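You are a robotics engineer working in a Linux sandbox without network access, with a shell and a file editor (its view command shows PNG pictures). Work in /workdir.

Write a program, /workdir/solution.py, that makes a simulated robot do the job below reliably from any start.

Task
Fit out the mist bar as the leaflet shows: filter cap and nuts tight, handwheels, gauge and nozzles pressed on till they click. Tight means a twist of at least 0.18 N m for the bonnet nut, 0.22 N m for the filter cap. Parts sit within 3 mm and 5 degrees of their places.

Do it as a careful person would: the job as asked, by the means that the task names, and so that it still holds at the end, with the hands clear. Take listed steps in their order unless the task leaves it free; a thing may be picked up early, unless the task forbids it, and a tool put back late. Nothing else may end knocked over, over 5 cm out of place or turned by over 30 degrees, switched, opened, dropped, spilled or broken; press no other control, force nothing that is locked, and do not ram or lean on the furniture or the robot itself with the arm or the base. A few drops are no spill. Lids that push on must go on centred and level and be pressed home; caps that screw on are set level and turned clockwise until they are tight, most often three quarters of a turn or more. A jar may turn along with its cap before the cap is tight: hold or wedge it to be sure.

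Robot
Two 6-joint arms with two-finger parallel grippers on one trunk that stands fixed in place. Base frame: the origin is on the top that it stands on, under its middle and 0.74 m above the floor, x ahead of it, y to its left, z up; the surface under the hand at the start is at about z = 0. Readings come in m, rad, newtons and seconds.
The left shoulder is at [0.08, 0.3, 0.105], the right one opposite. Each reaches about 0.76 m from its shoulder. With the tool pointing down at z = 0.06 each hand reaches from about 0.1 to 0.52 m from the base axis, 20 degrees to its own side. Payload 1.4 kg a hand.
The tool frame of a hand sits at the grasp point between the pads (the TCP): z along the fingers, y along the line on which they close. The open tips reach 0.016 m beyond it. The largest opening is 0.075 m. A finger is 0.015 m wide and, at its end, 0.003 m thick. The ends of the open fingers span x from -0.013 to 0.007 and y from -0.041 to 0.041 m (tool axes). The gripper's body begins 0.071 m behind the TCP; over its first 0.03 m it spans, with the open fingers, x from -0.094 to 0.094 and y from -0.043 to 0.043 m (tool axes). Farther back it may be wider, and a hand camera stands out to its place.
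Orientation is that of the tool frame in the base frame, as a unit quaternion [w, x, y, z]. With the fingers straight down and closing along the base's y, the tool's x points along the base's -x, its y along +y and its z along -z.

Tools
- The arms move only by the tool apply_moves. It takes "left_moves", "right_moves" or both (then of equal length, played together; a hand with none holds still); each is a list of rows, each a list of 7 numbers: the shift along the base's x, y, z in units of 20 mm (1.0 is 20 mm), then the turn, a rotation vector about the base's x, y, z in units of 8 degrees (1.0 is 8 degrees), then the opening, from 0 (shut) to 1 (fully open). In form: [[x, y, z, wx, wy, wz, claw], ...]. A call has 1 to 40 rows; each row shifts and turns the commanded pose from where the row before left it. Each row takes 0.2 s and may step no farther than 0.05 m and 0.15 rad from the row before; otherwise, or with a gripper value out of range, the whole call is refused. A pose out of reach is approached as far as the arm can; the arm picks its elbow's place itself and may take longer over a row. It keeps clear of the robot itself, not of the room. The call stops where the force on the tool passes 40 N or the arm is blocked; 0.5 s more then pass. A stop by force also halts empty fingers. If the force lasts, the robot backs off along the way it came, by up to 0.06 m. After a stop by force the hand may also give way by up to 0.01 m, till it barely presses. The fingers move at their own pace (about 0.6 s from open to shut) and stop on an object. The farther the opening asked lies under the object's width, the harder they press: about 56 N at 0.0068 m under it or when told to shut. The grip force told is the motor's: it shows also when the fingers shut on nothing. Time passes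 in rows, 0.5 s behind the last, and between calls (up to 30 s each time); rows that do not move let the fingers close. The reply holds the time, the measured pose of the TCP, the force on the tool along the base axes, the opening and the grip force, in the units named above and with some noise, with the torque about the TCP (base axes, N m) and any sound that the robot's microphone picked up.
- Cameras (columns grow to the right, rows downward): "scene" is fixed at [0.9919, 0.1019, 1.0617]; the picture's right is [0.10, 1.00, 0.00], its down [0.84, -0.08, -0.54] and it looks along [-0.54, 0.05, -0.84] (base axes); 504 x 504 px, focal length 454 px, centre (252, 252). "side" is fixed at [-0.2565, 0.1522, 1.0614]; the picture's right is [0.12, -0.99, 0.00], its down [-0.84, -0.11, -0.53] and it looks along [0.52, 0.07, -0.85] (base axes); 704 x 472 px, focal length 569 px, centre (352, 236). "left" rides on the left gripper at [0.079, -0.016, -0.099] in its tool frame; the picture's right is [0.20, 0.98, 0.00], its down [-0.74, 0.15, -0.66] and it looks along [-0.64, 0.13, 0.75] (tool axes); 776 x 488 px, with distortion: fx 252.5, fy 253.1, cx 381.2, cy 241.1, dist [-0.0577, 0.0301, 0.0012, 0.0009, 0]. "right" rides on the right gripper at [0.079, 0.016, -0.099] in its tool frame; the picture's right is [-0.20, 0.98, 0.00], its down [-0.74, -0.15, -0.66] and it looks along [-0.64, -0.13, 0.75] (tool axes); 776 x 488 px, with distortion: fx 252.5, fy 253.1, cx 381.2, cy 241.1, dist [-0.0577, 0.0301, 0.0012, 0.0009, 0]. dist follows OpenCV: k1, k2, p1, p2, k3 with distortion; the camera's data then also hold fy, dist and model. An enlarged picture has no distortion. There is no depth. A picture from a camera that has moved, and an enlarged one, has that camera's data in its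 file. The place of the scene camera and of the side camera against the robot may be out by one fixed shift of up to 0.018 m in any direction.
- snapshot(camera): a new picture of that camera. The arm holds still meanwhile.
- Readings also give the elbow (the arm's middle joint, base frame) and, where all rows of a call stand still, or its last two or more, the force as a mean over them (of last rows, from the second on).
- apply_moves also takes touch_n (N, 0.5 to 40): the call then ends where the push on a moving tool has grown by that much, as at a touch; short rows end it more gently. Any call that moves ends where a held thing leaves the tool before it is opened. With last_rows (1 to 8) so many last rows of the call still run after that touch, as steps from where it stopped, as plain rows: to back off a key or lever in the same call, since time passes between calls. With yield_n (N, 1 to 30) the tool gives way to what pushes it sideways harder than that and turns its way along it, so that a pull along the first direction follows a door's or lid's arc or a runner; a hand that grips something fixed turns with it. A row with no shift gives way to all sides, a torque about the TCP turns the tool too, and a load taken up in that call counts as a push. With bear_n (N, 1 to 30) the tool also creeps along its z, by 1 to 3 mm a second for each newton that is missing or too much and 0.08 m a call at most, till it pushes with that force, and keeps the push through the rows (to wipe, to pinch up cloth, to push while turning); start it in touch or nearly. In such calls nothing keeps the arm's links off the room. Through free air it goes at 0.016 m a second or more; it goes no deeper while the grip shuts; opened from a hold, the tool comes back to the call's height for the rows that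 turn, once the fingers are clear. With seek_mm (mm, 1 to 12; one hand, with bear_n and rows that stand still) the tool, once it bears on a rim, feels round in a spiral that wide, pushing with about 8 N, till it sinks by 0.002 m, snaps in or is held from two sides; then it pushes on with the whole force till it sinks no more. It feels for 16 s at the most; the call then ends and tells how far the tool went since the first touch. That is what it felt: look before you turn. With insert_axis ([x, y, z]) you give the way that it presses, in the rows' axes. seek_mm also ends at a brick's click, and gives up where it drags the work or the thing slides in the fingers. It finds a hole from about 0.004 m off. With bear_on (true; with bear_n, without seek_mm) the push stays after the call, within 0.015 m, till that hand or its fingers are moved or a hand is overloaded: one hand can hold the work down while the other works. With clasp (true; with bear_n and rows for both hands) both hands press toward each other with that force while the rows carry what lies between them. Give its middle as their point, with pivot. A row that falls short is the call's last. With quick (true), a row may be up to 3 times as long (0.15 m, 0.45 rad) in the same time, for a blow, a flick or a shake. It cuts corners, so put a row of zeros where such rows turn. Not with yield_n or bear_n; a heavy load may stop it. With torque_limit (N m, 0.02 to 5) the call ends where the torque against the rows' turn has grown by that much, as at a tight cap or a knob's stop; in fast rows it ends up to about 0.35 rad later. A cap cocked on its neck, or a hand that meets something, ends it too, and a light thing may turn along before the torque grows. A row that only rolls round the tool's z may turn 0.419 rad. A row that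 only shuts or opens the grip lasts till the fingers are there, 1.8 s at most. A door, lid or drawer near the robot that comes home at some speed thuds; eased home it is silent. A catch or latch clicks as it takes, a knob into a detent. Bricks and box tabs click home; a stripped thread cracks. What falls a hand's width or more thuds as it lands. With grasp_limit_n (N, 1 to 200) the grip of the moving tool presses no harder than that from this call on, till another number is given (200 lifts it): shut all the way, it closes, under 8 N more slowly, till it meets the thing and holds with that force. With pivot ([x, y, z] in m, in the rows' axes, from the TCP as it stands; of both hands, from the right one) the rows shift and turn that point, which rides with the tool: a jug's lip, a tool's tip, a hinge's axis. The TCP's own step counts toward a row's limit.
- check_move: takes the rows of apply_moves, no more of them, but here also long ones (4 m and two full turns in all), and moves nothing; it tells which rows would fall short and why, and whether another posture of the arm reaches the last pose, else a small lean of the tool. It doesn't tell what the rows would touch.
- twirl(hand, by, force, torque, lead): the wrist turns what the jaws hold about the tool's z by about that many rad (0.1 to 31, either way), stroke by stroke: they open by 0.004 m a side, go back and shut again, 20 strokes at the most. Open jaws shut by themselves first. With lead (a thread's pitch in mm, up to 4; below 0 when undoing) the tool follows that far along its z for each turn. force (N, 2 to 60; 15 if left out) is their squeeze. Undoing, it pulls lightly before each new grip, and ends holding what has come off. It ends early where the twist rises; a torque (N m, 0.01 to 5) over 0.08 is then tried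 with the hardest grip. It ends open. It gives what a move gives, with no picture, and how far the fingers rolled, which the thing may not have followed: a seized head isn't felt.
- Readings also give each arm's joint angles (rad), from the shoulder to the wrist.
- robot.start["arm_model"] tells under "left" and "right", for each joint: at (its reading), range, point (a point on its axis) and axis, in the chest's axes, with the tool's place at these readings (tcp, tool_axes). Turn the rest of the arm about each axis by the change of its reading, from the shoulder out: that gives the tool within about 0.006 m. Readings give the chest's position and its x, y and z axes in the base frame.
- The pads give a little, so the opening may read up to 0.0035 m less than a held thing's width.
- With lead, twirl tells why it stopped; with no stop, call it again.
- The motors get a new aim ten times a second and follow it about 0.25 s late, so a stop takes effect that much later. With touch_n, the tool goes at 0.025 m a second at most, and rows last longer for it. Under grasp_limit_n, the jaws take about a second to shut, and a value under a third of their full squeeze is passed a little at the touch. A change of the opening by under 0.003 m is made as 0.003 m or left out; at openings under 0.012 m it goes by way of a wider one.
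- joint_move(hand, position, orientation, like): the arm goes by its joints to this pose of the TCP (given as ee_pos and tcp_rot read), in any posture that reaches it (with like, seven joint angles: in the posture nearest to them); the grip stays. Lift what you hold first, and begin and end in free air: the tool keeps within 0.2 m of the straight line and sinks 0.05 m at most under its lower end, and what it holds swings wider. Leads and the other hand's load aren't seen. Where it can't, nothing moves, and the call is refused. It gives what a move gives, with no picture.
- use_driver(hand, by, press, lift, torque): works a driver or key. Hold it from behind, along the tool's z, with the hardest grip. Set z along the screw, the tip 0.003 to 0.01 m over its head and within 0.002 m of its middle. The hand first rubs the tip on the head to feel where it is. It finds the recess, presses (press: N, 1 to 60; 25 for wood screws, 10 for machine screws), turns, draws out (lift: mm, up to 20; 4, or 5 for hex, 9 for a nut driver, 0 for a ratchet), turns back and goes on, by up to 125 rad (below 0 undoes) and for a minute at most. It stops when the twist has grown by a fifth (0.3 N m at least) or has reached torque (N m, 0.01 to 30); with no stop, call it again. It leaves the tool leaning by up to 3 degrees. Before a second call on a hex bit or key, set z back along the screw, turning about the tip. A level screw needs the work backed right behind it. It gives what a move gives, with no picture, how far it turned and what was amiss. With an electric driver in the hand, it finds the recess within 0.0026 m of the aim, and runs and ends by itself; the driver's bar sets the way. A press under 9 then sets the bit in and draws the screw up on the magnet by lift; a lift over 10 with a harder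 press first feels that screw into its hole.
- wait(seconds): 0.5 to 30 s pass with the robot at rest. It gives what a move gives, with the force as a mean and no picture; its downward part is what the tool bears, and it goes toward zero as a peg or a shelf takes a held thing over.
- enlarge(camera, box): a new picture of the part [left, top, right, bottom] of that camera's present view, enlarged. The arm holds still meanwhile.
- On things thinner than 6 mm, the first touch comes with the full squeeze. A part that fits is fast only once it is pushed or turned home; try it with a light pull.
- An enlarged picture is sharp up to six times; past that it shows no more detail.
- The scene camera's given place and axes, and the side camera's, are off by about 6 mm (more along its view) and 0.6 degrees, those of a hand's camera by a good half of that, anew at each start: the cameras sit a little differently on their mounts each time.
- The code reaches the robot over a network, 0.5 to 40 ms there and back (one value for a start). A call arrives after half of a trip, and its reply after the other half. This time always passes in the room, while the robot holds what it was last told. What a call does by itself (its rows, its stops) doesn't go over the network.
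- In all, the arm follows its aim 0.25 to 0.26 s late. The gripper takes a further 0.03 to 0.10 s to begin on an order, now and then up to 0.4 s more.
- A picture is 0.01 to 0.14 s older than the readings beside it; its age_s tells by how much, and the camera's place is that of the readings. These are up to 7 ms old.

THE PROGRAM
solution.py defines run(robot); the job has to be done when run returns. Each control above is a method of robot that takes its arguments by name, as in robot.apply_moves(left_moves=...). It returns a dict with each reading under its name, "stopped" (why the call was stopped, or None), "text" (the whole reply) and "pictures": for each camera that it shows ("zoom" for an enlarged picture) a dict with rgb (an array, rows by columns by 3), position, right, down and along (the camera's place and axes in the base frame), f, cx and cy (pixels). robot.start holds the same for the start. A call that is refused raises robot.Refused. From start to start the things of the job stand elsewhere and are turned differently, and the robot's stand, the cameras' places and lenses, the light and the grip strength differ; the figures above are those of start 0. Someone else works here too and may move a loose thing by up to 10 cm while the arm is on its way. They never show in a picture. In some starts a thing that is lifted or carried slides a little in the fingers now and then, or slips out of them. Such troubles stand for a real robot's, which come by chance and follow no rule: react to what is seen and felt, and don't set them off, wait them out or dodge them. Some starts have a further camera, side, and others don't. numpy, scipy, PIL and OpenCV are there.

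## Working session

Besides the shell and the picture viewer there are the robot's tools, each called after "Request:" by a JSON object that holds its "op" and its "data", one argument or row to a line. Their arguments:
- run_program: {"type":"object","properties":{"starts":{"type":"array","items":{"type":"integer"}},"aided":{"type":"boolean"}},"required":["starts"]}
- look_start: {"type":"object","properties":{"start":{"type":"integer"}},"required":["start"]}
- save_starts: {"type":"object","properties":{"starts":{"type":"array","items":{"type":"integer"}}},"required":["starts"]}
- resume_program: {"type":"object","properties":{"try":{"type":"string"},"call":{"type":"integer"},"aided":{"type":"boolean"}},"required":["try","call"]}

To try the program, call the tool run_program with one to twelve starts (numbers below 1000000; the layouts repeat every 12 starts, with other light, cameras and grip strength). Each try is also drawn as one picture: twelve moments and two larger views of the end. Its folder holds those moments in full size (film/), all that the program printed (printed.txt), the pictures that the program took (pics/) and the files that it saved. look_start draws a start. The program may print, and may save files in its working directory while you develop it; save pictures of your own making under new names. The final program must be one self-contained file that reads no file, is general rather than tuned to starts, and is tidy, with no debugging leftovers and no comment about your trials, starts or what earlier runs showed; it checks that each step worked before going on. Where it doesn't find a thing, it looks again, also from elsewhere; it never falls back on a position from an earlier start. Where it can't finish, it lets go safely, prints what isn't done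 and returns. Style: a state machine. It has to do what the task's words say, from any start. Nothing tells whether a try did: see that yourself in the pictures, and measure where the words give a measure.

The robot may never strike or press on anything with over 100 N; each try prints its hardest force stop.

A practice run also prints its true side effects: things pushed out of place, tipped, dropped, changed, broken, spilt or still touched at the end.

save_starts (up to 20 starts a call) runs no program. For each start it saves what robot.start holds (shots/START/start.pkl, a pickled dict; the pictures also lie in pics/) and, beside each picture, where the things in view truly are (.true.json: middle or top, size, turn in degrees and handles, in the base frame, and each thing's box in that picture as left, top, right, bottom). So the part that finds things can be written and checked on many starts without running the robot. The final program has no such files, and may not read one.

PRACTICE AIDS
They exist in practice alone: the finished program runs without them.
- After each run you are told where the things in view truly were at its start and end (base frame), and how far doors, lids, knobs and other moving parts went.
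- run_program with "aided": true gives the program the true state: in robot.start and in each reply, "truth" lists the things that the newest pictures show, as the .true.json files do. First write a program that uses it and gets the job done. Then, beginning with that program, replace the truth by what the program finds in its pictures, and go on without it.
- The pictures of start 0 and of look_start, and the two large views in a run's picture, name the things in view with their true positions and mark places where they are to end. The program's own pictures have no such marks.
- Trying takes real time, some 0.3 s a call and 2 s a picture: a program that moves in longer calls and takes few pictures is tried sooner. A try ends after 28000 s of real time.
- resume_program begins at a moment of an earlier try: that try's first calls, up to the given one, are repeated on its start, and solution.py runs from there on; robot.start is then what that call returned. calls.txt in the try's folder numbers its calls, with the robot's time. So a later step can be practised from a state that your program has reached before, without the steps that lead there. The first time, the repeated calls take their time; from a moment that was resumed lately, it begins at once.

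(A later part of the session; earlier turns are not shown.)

```bash
cd /workdir; cat src/g_arm.py src/i_plan.py
```

```text
# ---------------------------------------------------------------- arms

VERBOSE = False  #D
OPEN = 0.075
FAST, SLOW = 0.04, 0.01
STIFFNESS = np.array([80.0, 80, 80, 10, 10, 10])
FRICTION, FRICTION_PER_LOAD = np.array([8, 5, 9, 10, 12, 11]) * MM, np.array([2, 2, 1.5, 7, 7, 7]) * MM
FLEX = np.array([1.1, 1.0, 3.0, 5.0]) * MM
PLAY = np.array([3.5, 1, 0.4, 1, 1, 1.6]) * MM


class Calibration:
    """A Kalman filter for the place of the bar, and for each arm's joint offsets, camera mount and give under load."""

    def __init__(self):
        self.state = np.r_[np.zeros(3), np.zeros(12), FLEX, np.zeros(12), FLEX]
        self.loosen()

    def loosen(self):
        arm = [0.01, 0.012, 0.02, 0.03, 0.03, 0.06] + [0.004] * 3 + [0.006] * 3 + [0.0004, 0.0005, 0.003, 0.003]
        self.doubt = np.diag(np.r_[0.02, 0.02, 0.06, arm, arm] ** 2)

    @staticmethod
    def span(side):
        return np.arange(16) + (3 if side == "left" else 19)

    def bar(self, state=None):
        x, y, yaw = (self.state if state is None else state)[:3]
        return frame(rot_z(yaw), (x, y, 0))

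    def learn(self, view, solids, seen, others, noise, guess=None):
        """Fits solids to a view; `seen` gives their pose as a function of the state. Returns the fit if it is sound."""
        pose = seen(self.state)
        slopes = np.array([step_between(pose, seen(self.state + step)) for step in np.eye(len(self.state)) * 1e-6]).T / 1e-6
        doubt = slopes @ self.doubt @ slopes.T + noise
        reach = np.clip(2.5 * math.sqrt(np.linalg.eigvalsh(doubt[:3, :3])[-1]), 2 * MM, 10 * MM)
        fit = Fit(view, Body(solids, pose), others, doubt, reach, guess(pose, reach) if guess else None)
        if fit.match < 0.45 or fit.points < 30:
            return None
        softening = np.linalg.inv(np.eye(6) + fit.knowledge @ noise)
        self.doubt = np.linalg.inv(np.linalg.inv(self.doubt) + slopes.T @ softening @ fit.knowledge @ slopes)
        self.doubt = (self.doubt + self.doubt.T) / 2
        self.state = self.state + self.doubt @ slopes.T @ softening @ fit.evidence
        return fit


class Arm:
    """One arm. Poses and joint angles are the true ones as far as the calibration knows them; the aim that is
    sent to the motors leads them by each joint's sag, friction and play."""

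    def __init__(self, robot, side, calibration):
        self.robot, self.side, self.calibration = robot, side, calibration
        self.lens = robot.start["pictures"][side]
        self.read, self.play = None, np.zeros(6)
        self.sag, self.stickiness, self.push, self.lead = np.zeros(6), np.ones(6), np.zeros(6), np.zeros(6)
        self.take(robot.start)
        self.aim, self.opening, self.adrift, self.heard = self.read.copy(), OPEN, False, ""
        self.mount = inverse(tool_pose(side, self.read)) @ picture_pose(self.lens)
        self.held = None

    def take(self, reply):
        """Keeps the readings of a reply."""
        side, sign = self.side, -SIDES[self.side]
        q = reply[side + "_joint angles"]
        rough = np.array([sign * q[0], q[1], q[3], q[4], sign * (q[5] - math.pi / 2), sign * q[6]])
        slopes = jacobian(side, rough)[:3]
        read = rough + slopes.T @ np.linalg.solve(slopes @ slopes.T + 0.12 ** 2 * np.eye(3), reply[side + "_ee_pos"] - tool_pose(side, rough)[:3, 3])
        if self.read is not None:
            self.play = np.clip(self.play - (read - self.read), -PLAY, PLAY)
        self.read, self.gap = read, reply[side + "_finger_gap"]
        self.wrench = np.r_[reply[side + "_contact_force"], reply[side + "_torque"]]
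        self.reply = reply

    def bias(self, torques, state=None):
        """How far the joints are beyond their readings when they bear these torques."""
        own = (self.calibration.state if state is None else state)[self.calibration.span(self.side)]
        return own[:6] + np.r_[0, own[12:], 0] * torques

    def true(self, reading, state=None):
        return reading + self.bias(gravity(self.side, reading), state)

    def load(self, joints, push):
        """The joint torques that make a push: a force, and its moment about the base's origin."""
        return jacobian(self.side, joints).T @ np.r_[push[:3], push[3:] - np.cross(tool_pose(self.side, joints)[:3, 3], push[:3])]

    @property
    def joints(self):
        return self.read + self.play + self.bias(gravity(self.side, self.read) - self.load(self.read, self.push))

    @property
    def pose(self):
        return tool_pose(self.side, self.joints)

    def camera_in_tool(self, state=None):
        state = self.calibration.state if state is None else state
        return stepped(self.mount, state[self.calibration.span(self.side)[6:12]])

    def camera(self, reading, state=None):
        return tool_pose(self.side, self.true(reading, state)) @ self.camera_in_tool(state)

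    def rows_to(self, aims):
        rows, last = [], self.aim
        for aim in aims:
            span = step_between(*tool_pose(self.side, np.array([last, aim])))
            count = 1 + int(max(norm(span[:3]) / 0.042, norm(span[3:]) / 0.13, np.abs(aim - last).max() / 0.2))
            poses = tool_pose(self.side, np.linspace(last, aim, count + 1))
            rows += [np.r_[step_between(a, b) / np.repeat([0.02, 8 * DEG], 3), self.opening / OPEN].tolist()
                     for a, b in zip(poses, poses[1:])]
            last = aim
        return rows

    def anchor(self):
        """After a call that was cut short the motors' aim is unknown: sets it to where the arm is."""
        if self.adrift:
            self.aim, self.adrift = self.read.copy(), False
            pose = tool_pose(self.side, self.aim)
            turn = np.roll(Rotation.from_matrix(pose[:3, :3]).as_quat(), 1)
            try:
                self.take(self.robot.joint_move(hand=self.side, position=pose[:3, 3].tolist(), orientation=turn.tolist(),
                                                like=self.reply[self.side + "_joint angles"]))
            except self.robot.Refused:
                self.adrift = True

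    def send(self, aims, opening=None, **options):
        """Plays aims (joint angles as read) as rows. Tells whether all of them were played."""
        self.anchor()
        self.opening = self.opening if opening is None else float(np.clip(opening, 0, OPEN))
        rows, self.aim = self.rows_to(aims), aims[-1]
        for first in range(0, len(rows), 40):
            reply = self.robot.apply_moves(**{self.side + "_moves": rows[first:first + 40]}, **options)
            self.take(reply)
            self.heard += " ".join(line for line in reply["text"].splitlines() if "sound" in line or "heard" in line)
            if reply["stopped"] or "out of reach" in reply["text"]:
                note('cut short:', reply['stopped'], [l for l in reply['text'].splitlines() if 'reach' in l])  #D
                self.aim, self.adrift, self.push = self.read.copy(), True, np.zeros(6)
                return False
        return True

    def reaches(self, path):
        """Asks the robot whether it would follow a path of joint angles without meeting itself."""
        self.anchor()
        rows = self.rows_to([joints - self.bias(gravity(self.side, joints)) for joints in path])
        return "every row is in reach" in self.robot.check_move(**{self.side + "_moves": rows[:40]})["text"]

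    def follow(self, *legs, rest=2, free=True, push=(0,) * 6, **options):
        """Goes along legs, each a path of joint angles and its pace in metres a row, while its push (a force, and
        its moment about the base's origin) changes to the one given. In free air it learns the joints' friction."""
        self.anchor()
        goals, push = [self.joints], np.array(push, float)
        for path, pace in legs:
            goals += list(eased(self.side, np.r_[goals[-1:], np.atleast_2d(path)], pace))
        ramp = 1 + int(norm(push[:3] - self.push[:3]) / 3)
        goals += goals[-1:] * max(ramp + 1 - len(goals), 0)
        aims, last, turned, way, slack = [], goals[0], goals[0], np.zeros(6), -self.play
        for row, goal in enumerate(goals[1:], 1):
            moved = np.abs(goal - last) > 1.5 * MM
            turned = np.where(moved & (np.sign(goal - last) != way), last, turned)
            way, last = np.where(moved, np.sign(goal - last), way), np.where(moved, goal, last)
            slack = np.where(way == 0, slack, way * PLAY)
            load = self.load(goal, self.push + (push - self.push) * min(row / ramp, 1))
            borne = gravity(self.side, goal) - load
            friction = FRICTION + FRICTION_PER_LOAD * np.abs(borne)
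            self.lead = way * friction * self.stickiness
            aims.append(goal - self.bias(borne) + self.sag + slack + self.lead + load / STIFFNESS)
        self.push = push
        played = self.send(aims + aims[-1:] * rest + [aims[-1] - self.lead], **options)
        short = (goals[-1] - self.joints) * (np.abs(goals[-1] - turned) > 12 * MM) * np.abs(way)
        note('   short', short * 1e3, 'way', way.astype(int), 'free' if free else '') if VERBOSE else 0  #D
        if played and free:
            short = np.clip(short, -8 * MM, 8 * MM)
            self.sag = np.clip(self.sag + 0.15 * short, -0.01, 0.01)
            self.stickiness = np.clip(self.stickiness + 0.15 * way * short / friction, 0.5, 1.8)
        return played

    def exerted(self):
        """The force and the torque (about the TCP) that the joints' springs put on the tool."""
        return np.linalg.lstsq(jacobian(self.side, self.joints).T, STIFFNESS * (self.aim - self.read - self.sag), rcond=1e-3)[0]

    def dip(self, point, depth):
        """Lowers a point of the tool by the shoulder joint alone; the others stick and keep it on its way."""
        return self.follow((self.joints + np.eye(6)[1] * depth / -self.slopes(point)[2, 1], 0.004), free=False)

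    def slopes(self, point):
        """How a point of the tool moves with each joint."""
        slopes = jacobian(self.side, self.joints)
        return slopes[:3] + np.cross(slopes[3:].T, self.pose[:3, :3] @ point).T

    def line_to(self, pose, start=None):
        """The joint angles along a straight line to a pose of the tool."""
        start = self.pose if start is None else start
        span = step_between(start, pose)
        count = 1 + int(max(norm(span[:3]) / 0.004, norm(span[3:]) / 0.04))
        return solve_joints(self.side, np.array([stepped(start, span * (i + 1) / count) for i in range(count)]))[0]

    def go(self, pose, pace=0.015, **options):
        return self.follow((self.line_to(pose), pace), **options)

    def nudge(self, point, goal, within):
        """Turns the wrist, which moves more finely than the arm, till a dip would take a point of the tool to a goal."""
        for _ in range(5):
            slopes, miss = self.slopes(point), goal - carry(self.pose, point)
            turn = np.linalg.solve(slopes[:, [1, 3, 4]].T @ slopes[:, [1, 3, 4]] + 0.01 ** 2 * np.eye(3), slopes[:, [1, 3, 4]].T @ miss)[1:]
            if norm((miss - slopes[:, 1] * miss[2] / slopes[2, 1])[:2]) < within:
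                return True
            if not self.follow((self.joints + np.r_[0, 0, 0, np.clip(turn, -0.03, 0.03), 0], FAST)):
                break
        return False

    def grip(self, opening, **options):
        """Works the fingers while the arm stands still."""
        self.anchor()
        self.send([self.aim] * 3, opening, **options)

    def look(self, points=None, margin=0.01):
        """A picture from the hand, enlarged on some points if any are given."""
        height, width = self.lens["rgb"].shape[:2]
        reading = self.read + self.play
        pose = self.camera(reading)
        low, high = np.zeros(2), np.array([width, height], float)
        if points is not None:
            local = carry(inverse(pose), np.atleast_2d(points))
            depth = np.maximum(local[:, 2:], 0.03)
            slope = np.clip(local[:, :2] / depth, -1.5, 1.5)
            square = (slope ** 2).sum(1, keepdims=True)
            k1, k2 = self.lens["dist"][:2]
            pixels = slope * (1 + k1 * square + k2 * square ** 2) * self.lens["f"] + [self.lens["cx"], self.lens["cy"]]
            rim = margin / depth * self.lens["f"]
            first, last = (pixels - rim).min(0), (pixels + rim).max(0)
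            half = high / 2 * np.clip(((last - first) / high).max(), 1 / 6, 1)
            middle = np.clip((first + last) / 2, half, high - half)
            low, high = np.maximum(middle - half, 0), np.minimum(middle + half, high)
        reply = self.robot.enlarge(camera=self.side, box=[*map(float, low), *map(float, high)])
        view = View(reply["pictures"]["zoom"], pose)
        view.arm, view.reading, view.gap = self, reading, self.gap
        return view


def pushing(point, force, twist=0.0):
    """A downward push at a point, with a clockwise twist."""
    return -np.r_[force * UP, np.cross(point, force * UP) + twist * UP]


def eased(side, path, pace):
    """The rows that lead along a path of joint angles, beginning and ending gently."""
    travel = np.linalg.norm(np.diff(tool_pose(side, path)[:, :3, 3], axis=0), axis=1)
    along = np.r_[0, np.cumsum(np.maximum(travel, 0.3 * np.linalg.norm(np.diff(path, axis=0), axis=1)) + 1e-9)]
    count = math.ceil(along[-1] / pace) + 2 * (along[-1] > pace)
    steps = np.minimum(np.minimum(np.arange(count) + 1, count - np.arange(count)), 3)
    return np.array([np.interp(np.cumsum(steps) / steps.sum() * along[-1], along, angles) for angles in path.T]).T


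def picture_pose(picture):
    axes = np.c_[picture["right"], picture["down"], picture["along"]]
    return frame(Rotation.from_matrix(axes).as_matrix(), picture["position"])


# ---------------------------------------------------------------- routes

PARKED = np.array([0, -0.72, 1.85, 1.44, 0, 0])


class Room:
    """What one arm has to keep clear of."""

    def __init__(self, scene, arm, leave_out=()):
        self.scene, self.arm, self.side = scene, arm, arm.side
        other = scene.other(arm)
        links = link_poses(other.side, other.joints)
        robot = [Body(STAND, np.eye(4)), Body(ARM_FOOT, frame(None, shoulder(other.side) * [1, 1, 0])),
                 Body(PALM + WRIST + fingers(OPEN), links[-1])] + [Body(solids, links[i]) for i, solids in LIMBS]
        self.robot = [obstacle for body in robot for obstacle in obstacles_of(body, 3 * MM)]
        self.foot = obstacles_of(Body(ARM_FOOT, frame(None, shoulder(arm.side) * [1, 1, 0])), 3 * MM)
        bar = scene.bar
        self.things = obstacles_of(Body(BAR, bar)) + obstacles_of(Body(HOSE + WALL, bar), 3 * MM)
        for thing in scene.fitted:
            self.things += [] if thing in leave_out else obstacles_of(Body(thing.solids, bar @ thing.pose))
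        for thing in scene.loose:
            self.things += [] if thing in leave_out else obstacles_of(thing, 0.6 * thing.blur + 2 * MM * (thing.kind is LEAFLET))
        if not scene.all_of(LEAFLET):
            self.things += obstacles_of(Body(LEAFLET.solids, bar @ at_mm(40, 150)), 0.04) + obstacles_of(Body(LEAFLET.solids, bar @ at_mm(40, 220)), 0.06)

    def from_robot(self, joints, tool_balls):
        """The clearance between the hand and the rest of the robot."""
        links = link_poses(self.side, joints)
        hand = placed(links[-1], tool_balls)
        local = (hand[..., :3] - links[1][..., None, :3, 3]) @ links[1][..., :3, :3]
        local[..., 2] -= np.clip(local[..., 2], 0, 0.26)
        own = (np.linalg.norm(local, axis=-1) - hand[..., 3] - 0.05).min(-1)
        return np.minimum(own, np.minimum(clearance(hand, self.foot, 0.05), clearance(arm_balls(self.side, joints, tool_balls), self.robot, 0.05)))

    def clear(self, joints, tool_balls):
        """The clearance of each set of joint angles from things, and its height over the table."""
        balls = arm_balls(self.side, joints, tool_balls)
        return (np.minimum(clearance(balls, self.things), self.from_robot(joints, tool_balls)),
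                height_over_table(balls[..., :len(tool_balls), :]) - self.scene.floor)

    def tool_balls(self):
        arm = self.arm
        balls = hand_balls(self.side, max(arm.gap, arm.opening))
        return np.r_[balls, placed(arm.held.in_tool, part_balls(arm.held.kind))] if arm.held else balls

    def route(self, start, goal):
        """Joint angles to pass on a free way between two sets of them, or None."""
        balls, chance = self.tool_balls(), np.random.default_rng(0)
        ends = np.array([start, goal])
        spare, places = np.minimum(*self.clear(ends, balls)), tool_pose(self.side, ends)[:, :3, 3]

        def free(a, b):
            joints = np.linspace(a, b, 2 + int(np.abs(b - a) @ [40, 40, 35, 20, 15, 10]))
            away = np.linalg.norm(tool_pose(self.side, joints)[:, None, :3, 3] - places, axis=-1)
            needed = np.minimum((spare - 1.5 * MM + 0.15 * away).min(1), 0.022)
            return (np.minimum(joints - LOWEST, HIGHEST - joints) > -0.03).all() and (np.minimum(*self.clear(joints, balls)) > needed).all()

        if free(start, goal):
            return [goal]
        exits = [[], []]
        for attempt in range(70):
            for end, found, others in zip(ends, exits, exits[::-1]):
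                via = end - [0, 0.12 * (attempt + 1), 0, 0, 0, 0] if attempt < 4 else (
                    end + (PARKED * [0, 1, 1, 1, 1, 1] + end * [1, 0, 0, 0, 0, 0] - end) * chance.uniform(0, 0.9)
                    + chance.normal(size=6) * [0.2, 0.15, 0.3, 0.2, 0.2, 0.3] - [0, 0.1, 0.15, 0, 0, 0])
                via = np.clip(via, LOWEST + 0.03, HIGHEST - 0.03)
                if free(end, via):
                    found.append(via)
                    for across in [ends[int(found is exits[0])]] + others[-3:]:
                        if free(via, across):
                            path = [via, across] if found is exits[0] else [across, via]
                            return [q for q in path if q is not start and norm(q - start) > 1e-9 and norm(q - goal) > 1e-9] + [goal]
        return None

    def travel(self, goal, before=(), after=(), **options):
        """Takes the arm to joint angles by a free way, between other legs. Tells whether it got there."""
        arm = self.arm
        start = np.atleast_2d(before[-1][0])[-1] if before else arm.joints
        vias = self.route(start, goal)
        if vias is None:
            return False
        legs = [*before, *((via, FAST) for via in vias), *after]
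        corners = np.array([arm.joints] + [np.atleast_2d(path)[-1] for path, _ in legs])
        dense = np.concatenate([np.linspace(a, b, 9)[1:] for a, b in zip(corners, corners[1:])])
        if self.from_robot(dense, self.tool_balls()).min() < 0.04 and not arm.reaches(dense):
            return False
        return arm.follow(*legs, **options)

    def outlooks(self, chance, count=400):
        """Postures, high and clear of everything, from which the hand may look at the table."""
        joints = chance.uniform([-1.7, -0.6, 0.6, 0.6, -0.7, -1.9], [1.7, 1.0, 2.3, 1.45, 0.7, 1.9], (count, 6))
        joints = joints[tool_pose(self.side, joints)[:, 2, 2] < -0.45]
        beside, height = self.clear(joints, self.tool_balls())
        return joints[(beside > 0.028) & (height > 0.025) & (height + self.scene.floor > 0.1)]

    def camera_view(self, joints):
        return View(self.arm.lens, tool_pose(self.side, joints) @ self.arm.camera_in_tool())
```

```bash
cd /workdir; cat src/h_find.py src/k_survey.py
```

```text
# ---------------------------------------------------------------- what is where

POSTURE_NOISE = doubt_of(0.7 * MM, 0.17 * DEG)
CELLS = np.array(list(itertools.product(np.arange(-0.6, 0.72, 0.025), np.arange(-0.37, 0.31, 0.025), [0.01])))


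class Thing:
    """A loose thing, where it was last seen, and how far off that may be."""

    def __init__(self, kind, pose):
        self.kind, self.solids, self.pose = kind, kind.solids, pose
        self.blur, self.sightings, self.failures = 0.01, 0, []

    @property
    def middle(self):
        return carry(self.pose, self.kind.middle)

    @property
    def lying(self):
        return abs(self.pose[2, 2]) < 0.7


class Scene:
    """The arms, the bar with what has been fitted to it, and the loose things."""

    def __init__(self, robot):
        self.calibration = Calibration()
        self.arms = [Arm(robot, side, self.calibration) for side in SIDES]
        self.loose, self.fitted = [], []
        self.unseen = np.ones(len(CELLS))
        self.floor = 0.1

    @property
    def bar(self):
        return self.calibration.bar()

    def all_of(self, kind):
        return [thing for thing in self.loose if thing.kind is kind]

    def other(self, arm):
        return self.arms[arm is self.arms[0]]

    def look(self, arm, points=None, margin=0.01):
        view = arm.look(points, margin)
        view.other_joints = self.other(arm).joints
        return view

    def robot_in(self, view):
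        """The robot's own bodies as they stood when a picture was taken."""
        arm, other = view.arm, self.other(view.arm)
        tool = view.pose @ inverse(arm.camera_in_tool())
        bodies = [Body(fingers(view.gap) + PALM, tool), Body(STAND, np.eye(4))]
        for side, joints in ((arm.side, arm.true(view.reading)), (other.side, view.other_joints)):
            links = link_poses(side, joints)
            bodies += [Body(ARM_FOOT, frame(None, shoulder(side) * [1, 1, 0]))] + [Body(solids, links[i]) for i, solids in LIMBS]
        bodies.append(Body(fingers(OPEN) + PALM + WRIST, links[-1]))
        return bodies + ([Body(arm.held.solids, tool @ arm.held.in_tool)] if arm.held else [])

    def fixed(self, bar):
        return [Body(BAR + HOSE + WALL, bar)] + [Body(thing.solids, bar @ thing.pose) for thing in self.fitted]

    def see_fingers(self, view):
        """Learns the camera's mount from the fingers in a picture."""
        arm = view.arm
        return self.calibration.learn(view, fingers(view.gap), lambda state: view.pose @ inverse(arm.camera_in_tool(state)),
                                      [Body(PALM, view.pose @ inverse(arm.camera_in_tool()))], doubt_of(0.3 * MM, 0.25 * DEG))

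    def spot_bar(self, views):
        """Finds the bar by its row of coloured sockets."""
        best, found = 0.0, None
        for view in views:
            backdrop = Backdrop(view, self.robot_in(view))
            blue, orange = ([view.on_level(pixel, 0.045)[0] for pixel, _, _ in backdrop.spots(HUES.index(hue), 2.5 * MM)]
                            for hue in ("blue", "orange"))
            for a, b, end in itertools.product(blue, orange, (0, 3)):
                if abs(norm(a - b) - 0.07) < 0.018:
                    along = (b - a) * (1 if end == 0 else -1)
                    pose = frame(rot_z(math.atan2(along[1], along[0])), a * [1, 1, 0]) @ inverse(at_mm(*NOZZLES_AT[end][0]))
                    pose = backdrop.slide(BAR_SKIN, pose, 0.015, 5 * DEG, (0.07, 0.03, 0))
                    (gain,), (agree,), (seen,) = backdrop.rate(BAR_SKIN, pose[None])
                    if agree > 0.3 and seen > 0.5 and gain * agree > best:
                        best, found = gain * agree, pose
        if found is not None:
            self.calibration.state[:3] = *found[:2, 3], math.atan2(found[1, 0], found[0, 0])
        return found is not None

    def see_bar(self, view):
        """Learns from the bar in a picture, and shifts the view so that it agrees with the bar's pose."""
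        def seen(state):
            return view.pose @ inverse(view.arm.camera(view.reading, state)) @ self.calibration.bar(state)

        def guess(pose, reach):
            return pose if reach < 6 * MM else Backdrop(view, others).slide(BAR_SKIN, pose, 3 * reach, 4 * DEG, (0.05, 0.03, 0))

        view.pose = view.arm.camera(view.reading)
        others = self.robot_in(view) + self.fixed(self.bar)[1:] + [Body(HOSE, self.bar)] + self.loose
        fit = self.calibration.learn(view, BAR, seen, others, POSTURE_NOISE, guess)
        view.pose = view.arm.camera(view.reading) if fit is None else self.bar @ inverse(fit.pose) @ view.pose
        view.slip = view.arm.camera(view.reading) @ inverse(view.pose)
        return fit

    def resting_doubt(self, thing):
        """How a thing at rest may differ from its pose: freely along its level, but little in height and tilt
        unless it may be leaning on something."""
        if not isinstance(thing.kind, PartKind):
            return doubt_of([0.01, 0.01, 1 * MM], [0.3 * DEG, 0.3 * DEG, 6 * DEG])
        if not thing.lying:
            return doubt_of([5 * MM, 5 * MM, 1 * MM], 0.3 * DEG)
        props = obstacles_of(Body(BAR + HOSE, self.bar)) + [o for t in self.loose if t.kind in FIXTURES for o in obstacles_of(t)]
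        leaning = clearance(placed(thing.pose, part_balls(thing.kind)), props) < 3 * MM
        return doubt_of([5 * MM, 5 * MM, (6 if leaning else 1) * MM], [(8 if leaning else 0.5) * DEG] * 2 + [10 * DEG])

    def measure(self, view, thing, others):
        """Fits a resting thing to a view."""
        far = norm(thing.middle - view.pose[:3, 3])
        fit = Fit(view, thing, others, self.resting_doubt(thing), 2 * MM + 3 * far / view.f)
        sound = fit.match > 0.4 and fit.points > 6
        if sound:
            thing.pose, thing.blur = fit.pose, blur_at(view, thing)
        return sound

    def see_seat(self, view, seat):
        """Shifts a view so that it agrees with the post of a seat and with what stands on it. Tells whether that worked."""
        def here(pose):
            return norm(pose[:2, 3] - seat.pose[:2, 3]) < 5 * MM and pose[2, 2] > 0.9

        solids = [solid for solid in BAR if isinstance(solid, Lathe) and here(solid.pose)]
        others = [Body([solid for solid in BAR + HOSE + WALL if solid not in solids], self.bar)] + self.robot_in(view) + self.loose
        others += [Body(thing.solids, self.bar @ thing.pose) for thing in self.fitted if not here(thing.pose)]
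        solids += [thing.solids[0].moved(thing.pose) for thing in self.fitted if here(thing.pose)]
        mouth = self.bar @ shifted(seat.pose, (seat.entry - seat.home) * UP)
        fit = Fit(view, Body(solids, self.bar), others, doubt_about(mouth, self.bar, 1.2 * MM, 0.3 * DEG), 4 * MM)
        note('seat', round(fit.match, 2), round(fit.points), (carry(inverse(mouth) @ fit.pose @ inverse(self.bar), mouth[:3, 3])) * 1e3)  #D
        shot(view, 'seat', [Body(solids, fit.pose)], others)  #D
        if fit.match > 0.35 and fit.points > 15:
            view.pose = self.bar @ inverse(fit.pose) @ view.pose
            view.slip = view.arm.camera(view.reading) @ inverse(view.pose)
        return fit.match > 0.35 and fit.points > 15

    def see_held(self, view):
        """Fits the held part to a view. Tells whether that worked."""
        arm, held = view.arm, view.arm.held
        tool = view.pose @ inverse(arm.camera_in_tool())
        others = self.robot_in(view)[:-1] + self.fixed(self.bar) + self.loose
        pose = tool @ held.in_tool
        for wide in (1, 3):
            doubt = doubt_about(tool @ frame(None, (0, 0, 0.009)), pose, np.array([1.5 * wide, 0.5, 1.5 * wide]) * MM, np.array([1, 4 * wide, 1]) * DEG)
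            fit = Fit(view, Body(held.solids, pose), others, doubt, 3 * MM * wide)
            note('held', wide, round(fit.match, 2), round(fit.points), step_between(held.in_tool, inverse(tool) @ fit.pose) * 1e3)  #D
            shot(view, 'held', [Body(held.solids, fit.pose)], others)  #D
            if fit.match > 0.45 and fit.points > 15:
                held.in_tool = inverse(tool) @ fit.pose
                return True
        return False

    def notice(self, view, groups=(FIXTURES, PARTS)):
        """Follows up the known loose things in a picture, and looks for new ones."""
        fixed = self.robot_in(view) + self.fixed(self.bar)
        backdrop = Backdrop(view, fixed)
        for kinds in groups:
            known = [thing for thing in self.loose if thing.kind in kinds]
            for thing in sorted(known, key=lambda thing: norm(thing.middle - view.pose[:3, 3])):
                if self.follow_up(backdrop, thing, fixed):
                    backdrop.add(thing, thing.kind)
                else:
                    self.loose.remove(thing)
            for hue in dict.fromkeys(kind.hue for kind in kinds):
                self.discover(backdrop, [kind for kind in kinds if kind.hue == hue], fixed)
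        if PARTS in groups:
            self.cover(backdrop)

    def cover(self, backdrop):
        """Notes which places of the table a picture has shown."""
        view, cells = backdrop.view, carry(self.bar, CELLS)
        sight = sight_of(view, cells)
        pixels = np.where(sight[:, None] > 0, view.project(cells)[0], 0).astype(int) // backdrop.GRAIN
        bare = backdrop.paint[pixels[:, 1], pixels[:, 0]] == PAINT["table"]
        self.unseen *= 1 - sight * np.where(bare, 0.95, 0.4)

    def beside(self, thing):
        return [other for other in self.loose if other is not thing and norm(other.middle - thing.middle) < other.kind.reach + thing.kind.reach + 0.08]

    def follow_up(self, backdrop, thing, fixed):
        """Tells whether a thing may still be where it was, and takes its pose from this picture if that is the better one."""
        view, kind = backdrop.view, thing.kind
        blur = blur_at(view, thing)
        _, (agree,), (seen,) = backdrop.rate(kind.skin, thing.pose[None])
        if seen < 0.45 or blur > 0.008:
            return True
        pose = thing.pose
        if agree < 0.8:
            pose = backdrop.slide(kind.skin, pose, 1.5 * (thing.blur + blur), 5 * DEG * (thing.lying or kind in FIXTURES), kind.middle)
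            agree = backdrop.rate(kind.skin, pose[None])[1][0]
        if agree < (0.6 if kind in FIXTURES else 0.25):
            return seen < 0.7 or blur > max(2.5 * thing.blur, 0.004)
        thing.sightings += 1
        if blur < 1.1 * thing.blur and seen > 0.6:
            before, thing.pose = thing.pose, pose
            if not self.measure(view, thing, fixed + self.beside(thing)):
                thing.pose = before
        return True

    def discover(self, backdrop, kinds, fixed):
        """Tries the kinds of one hue on each spot of that hue that nothing known explains."""
        view, tried = backdrop.view, []
        for _ in range(12):
            spots = [spot for spot in backdrop.spots(kinds[0].hue, 0.3 * min(kind.spot for kind in kinds))
                     if all(norm(spot[0] - pixel) > 4 for pixel in tried) and on_top(self.bar, spot[2])]
            if not spots:
                return
            pixel, size, place = max(spots, key=lambda spot: spot[1])
            tried.append(pixel)
            guesses = [self.guess(backdrop, kind, rest, pixel, place) for kind in kinds if 0.3 < size / kind.spot < 7
                       for rest in kind.rests]
            for _, thing in sorted(filter(None, guesses), key=lambda guess: -guess[0])[:2]:
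                if self.measure(view, thing, fixed + self.beside(thing)) and self.admit(thing):
                    backdrop.add(thing, thing.kind)
                    break

    def admit(self, thing):
        """Takes in a new thing unless it would be inside another; of two that clash, the one seen better stays."""
        def depth_in(body):
            points = carry(thing.pose, thing.kind.skin.points[::3])
            return -min(obstacle.distance(points).min() for obstacle in obstacles_of(body))

        if max(map(depth_in, self.fixed(self.bar))) > 4 * MM + thing.blur:
            return False
        leaflets = [Body(EASEL, leaflet.pose) for leaflet in self.all_of(LEAFLET)]
        if thing.kind in PARTS and any(under(easel, thing.middle) for easel in leaflets):
            return False
        clashes = [other for other in self.beside(thing) if (other.kind in PARTS) == (thing.kind in PARTS) and (
            depth_in(other) > 3 * MM or norm(other.middle - thing.middle) < 0.7 * min(other.kind.reach, thing.kind.reach))]
        if any(other.blur * (1.2 if other.kind is thing.kind else 0.6) < thing.blur for other in clashes):
            return any(other.kind is thing.kind for other in clashes)
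        self.loose = [other for other in self.loose if other not in clashes] + [thing]
        if thing.kind is LEAFLET:
            self.loose = [other for other in self.loose if other is thing or not under(Body(EASEL, thing.pose), other.middle)]
        return True

    def guess(self, backdrop, kind, rest, pixel, behind):
        """The pose in which a kind, resting in one way, best explains a spot, if that is a likely one."""
        view, skin = backdrop.view, kind.skin
        round_ = isinstance(kind, PartKind) and abs(rest[2, 2]) > 0.7
        level = 0.028 if kind is RING and behind[2] > 0.015 else behind[2] if 0.005 < behind[2] < 0.025 and kind not in FIXTURES else 0
        poses = frames(turns(2, np.arange(0, 360, 360 if round_ else 15) * DEG), [0, 0, level]) @ rest
        keys = np.flatnonzero(LIKENESS[skin.paint, kind.hue] > 0)
        keys = keys[np.linspace(0, len(keys) - 1, 60 if round_ else 16).astype(int)]
        points = skin.points[keys] @ np.swapaxes(poses[:, :3, :3], 1, 2) + poses[:, None, :3, 3]
        shifts = view.on_level(np.tile(pixel, (points[..., 0].size, 1)), points[..., 2].ravel()) - points.reshape(-1, 3)
        poses = frames(np.eye(3), shifts) @ poses.repeat(len(keys), 0)
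        pose = poses[np.argmax(backdrop.rate(skin, poses)[0])]
        pose = backdrop.slide(skin, pose, 0.3 * kind.reach, 0 if round_ else 8 * DEG, kind.middle)
        (gain,), (agree,), (seen,) = backdrop.rate(skin, pose[None])
        thing = Thing(kind, pose)
        if agree < 0.5 or seen < 0.55 or gain < 0.25 * backdrop.area(skin, pose) or blur_at(view, thing) > 0.008:
            return None
        return gain * agree * (1 if rest is kind.rests[0] else 0.85), thing


def on_top(bar, place):
    x, y, _ = carry(inverse(bar), place)
    return -0.7 < x < 0.8 and -0.42 < y < 0.33 and place[2] < 0.03


def under(body, place):
    return obstacles_of(body)[0].distance(place[None])[0] < 0


def blur_at(view, thing):
    """How far off a thing's place may be when it is taken from this view."""
    toward = view.pose[:3, 3] - thing.middle
    return 0.4 * MM + norm(toward) * (0.002 + 0.7 / view.f) / max(unit(toward)[2], 0.2) ** 0.7


def sight_of(view, cells):
    """How well (0 to 1) a view shows each of some places on the table."""
    pixels, depth = view.project(cells)
    toward = view.pose[:3, 3] - cells
    across, down = np.abs(pixels[:, 0] / view.width - 0.5), pixels[:, 1] / view.height
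    shown = view.shows(pixels, 20) & (depth > 0.03) & ((down < 0.4) | (across > 0.3))
    return shown * np.minimum(toward[:, 2] / (toward ** 2).sum(1) / 2.2, 1) ** 2


# ---------------------------------------------------------------- the job

class Survey:
    """Looks round: finds the bar, calibrates the arms on it and finds the loose things."""

    def __init__(self, scene):
        self.scene, self.chance, self.views = scene, np.random.default_rng(1), []

    def find_bar(self):
        scene = self.scene
        for arm in scene.arms:
            arm.follow((PARKED, FAST), rest=3)
        for swing in (0, 0.5, -0.5, 1.0, -1.0):
            for arm in scene.arms:
                if swing:
                    arm.follow((PARKED + [swing, 0, 0, 0, 0, 0], FAST), rest=3)
                self.views.append(scene.look(arm))
            if scene.spot_bar(self.views[-2:]):
                return True
        return False

    def bar_outlooks(self, room, count):
        """Postures that show the bar from near and differ from one another as much as can be."""
        marks = carry(self.scene.bar, np.array([(x, y, 40) for x, y in VALVES_AT + [FILTER_AT, GAUGE_AT] + [at for at, _ in NOZZLES_AT]]) * MM)
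        joints = room.outlooks(self.chance, 1500)
        worth = np.array([sight_of(room.camera_view(q), marks).sum() for q in joints])
        joints = joints[np.argsort(-worth)[:max(count, min(8 * count, (worth > 0.55 * worth.max()).sum()))]]
        chosen = [joints[0]]
        while len(chosen) < min(count, len(joints)):
            apart = np.linalg.norm((joints[:, None] - chosen) * [1, 1, 1, 1.5, 1.5, 0.5], axis=-1).min(1)
            chosen.append(joints[np.argmax(apart)])
        return chosen[:1] + sorted(chosen[1:], key=lambda q: q[5])

    def calibrate(self):
        """Learns each arm's errors from its fingers and from views of the bar."""
        scene, finger_views, bar_views = self.scene, [], []
        arms = sorted(scene.arms, key=lambda arm: norm(shoulder(arm.side) - scene.bar[:3, 3]))
        for arm, count in zip(arms, (7, 3)):
            for joints in self.bar_outlooks(Room(scene, arm), count):
                if Room(scene, arm).travel(joints, rest=4):
                    bar_views.append(scene.look(arm))
                    if sum(view.arm is arm for view in finger_views) < 3:
                        finger_views.append(scene.look(arm, carry(arm.pose, [(0, -0.04, 0.01), (0, 0.04, 0.01), (0, 0, -0.04)])))
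                        scene.see_fingers(finger_views[-1])
                    scene.see_bar(bar_views[-1])
            Room(scene, arm).travel(PARKED)
        scene.calibration.loosen()
        for view in finger_views:
            scene.see_fingers(view)
        sound = sum(scene.see_bar(view) is not None for view in bar_views)
        for groups in ((FIXTURES,), (FIXTURES, PARTS)):
            for view in bar_views:
                scene.see_bar(view)
                scene.notice(view, groups)
        return sound >= 4

    def look_further(self):
        """Takes the picture that shows the most of what hasn't been seen well. Tells whether there was one to take."""
        scene = self.scene
        cells, options = carry(scene.bar, CELLS), []
        for arm in scene.arms:
            room = Room(scene, arm)
            for joints in room.outlooks(self.chance) if not arm.held else ():
                options.append((sight_of(room.camera_view(joints), cells) @ scene.unseen / (4 + np.abs(joints - arm.joints).max()), arm, joints))
        for _, arm, joints in sorted(options, key=lambda option: -option[0])[:12]:
            if Room(scene, arm).travel(joints, rest=3):
                view = scene.look(arm)
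                scene.see_bar(view)
                scene.notice(view)
                return True
        return False
```

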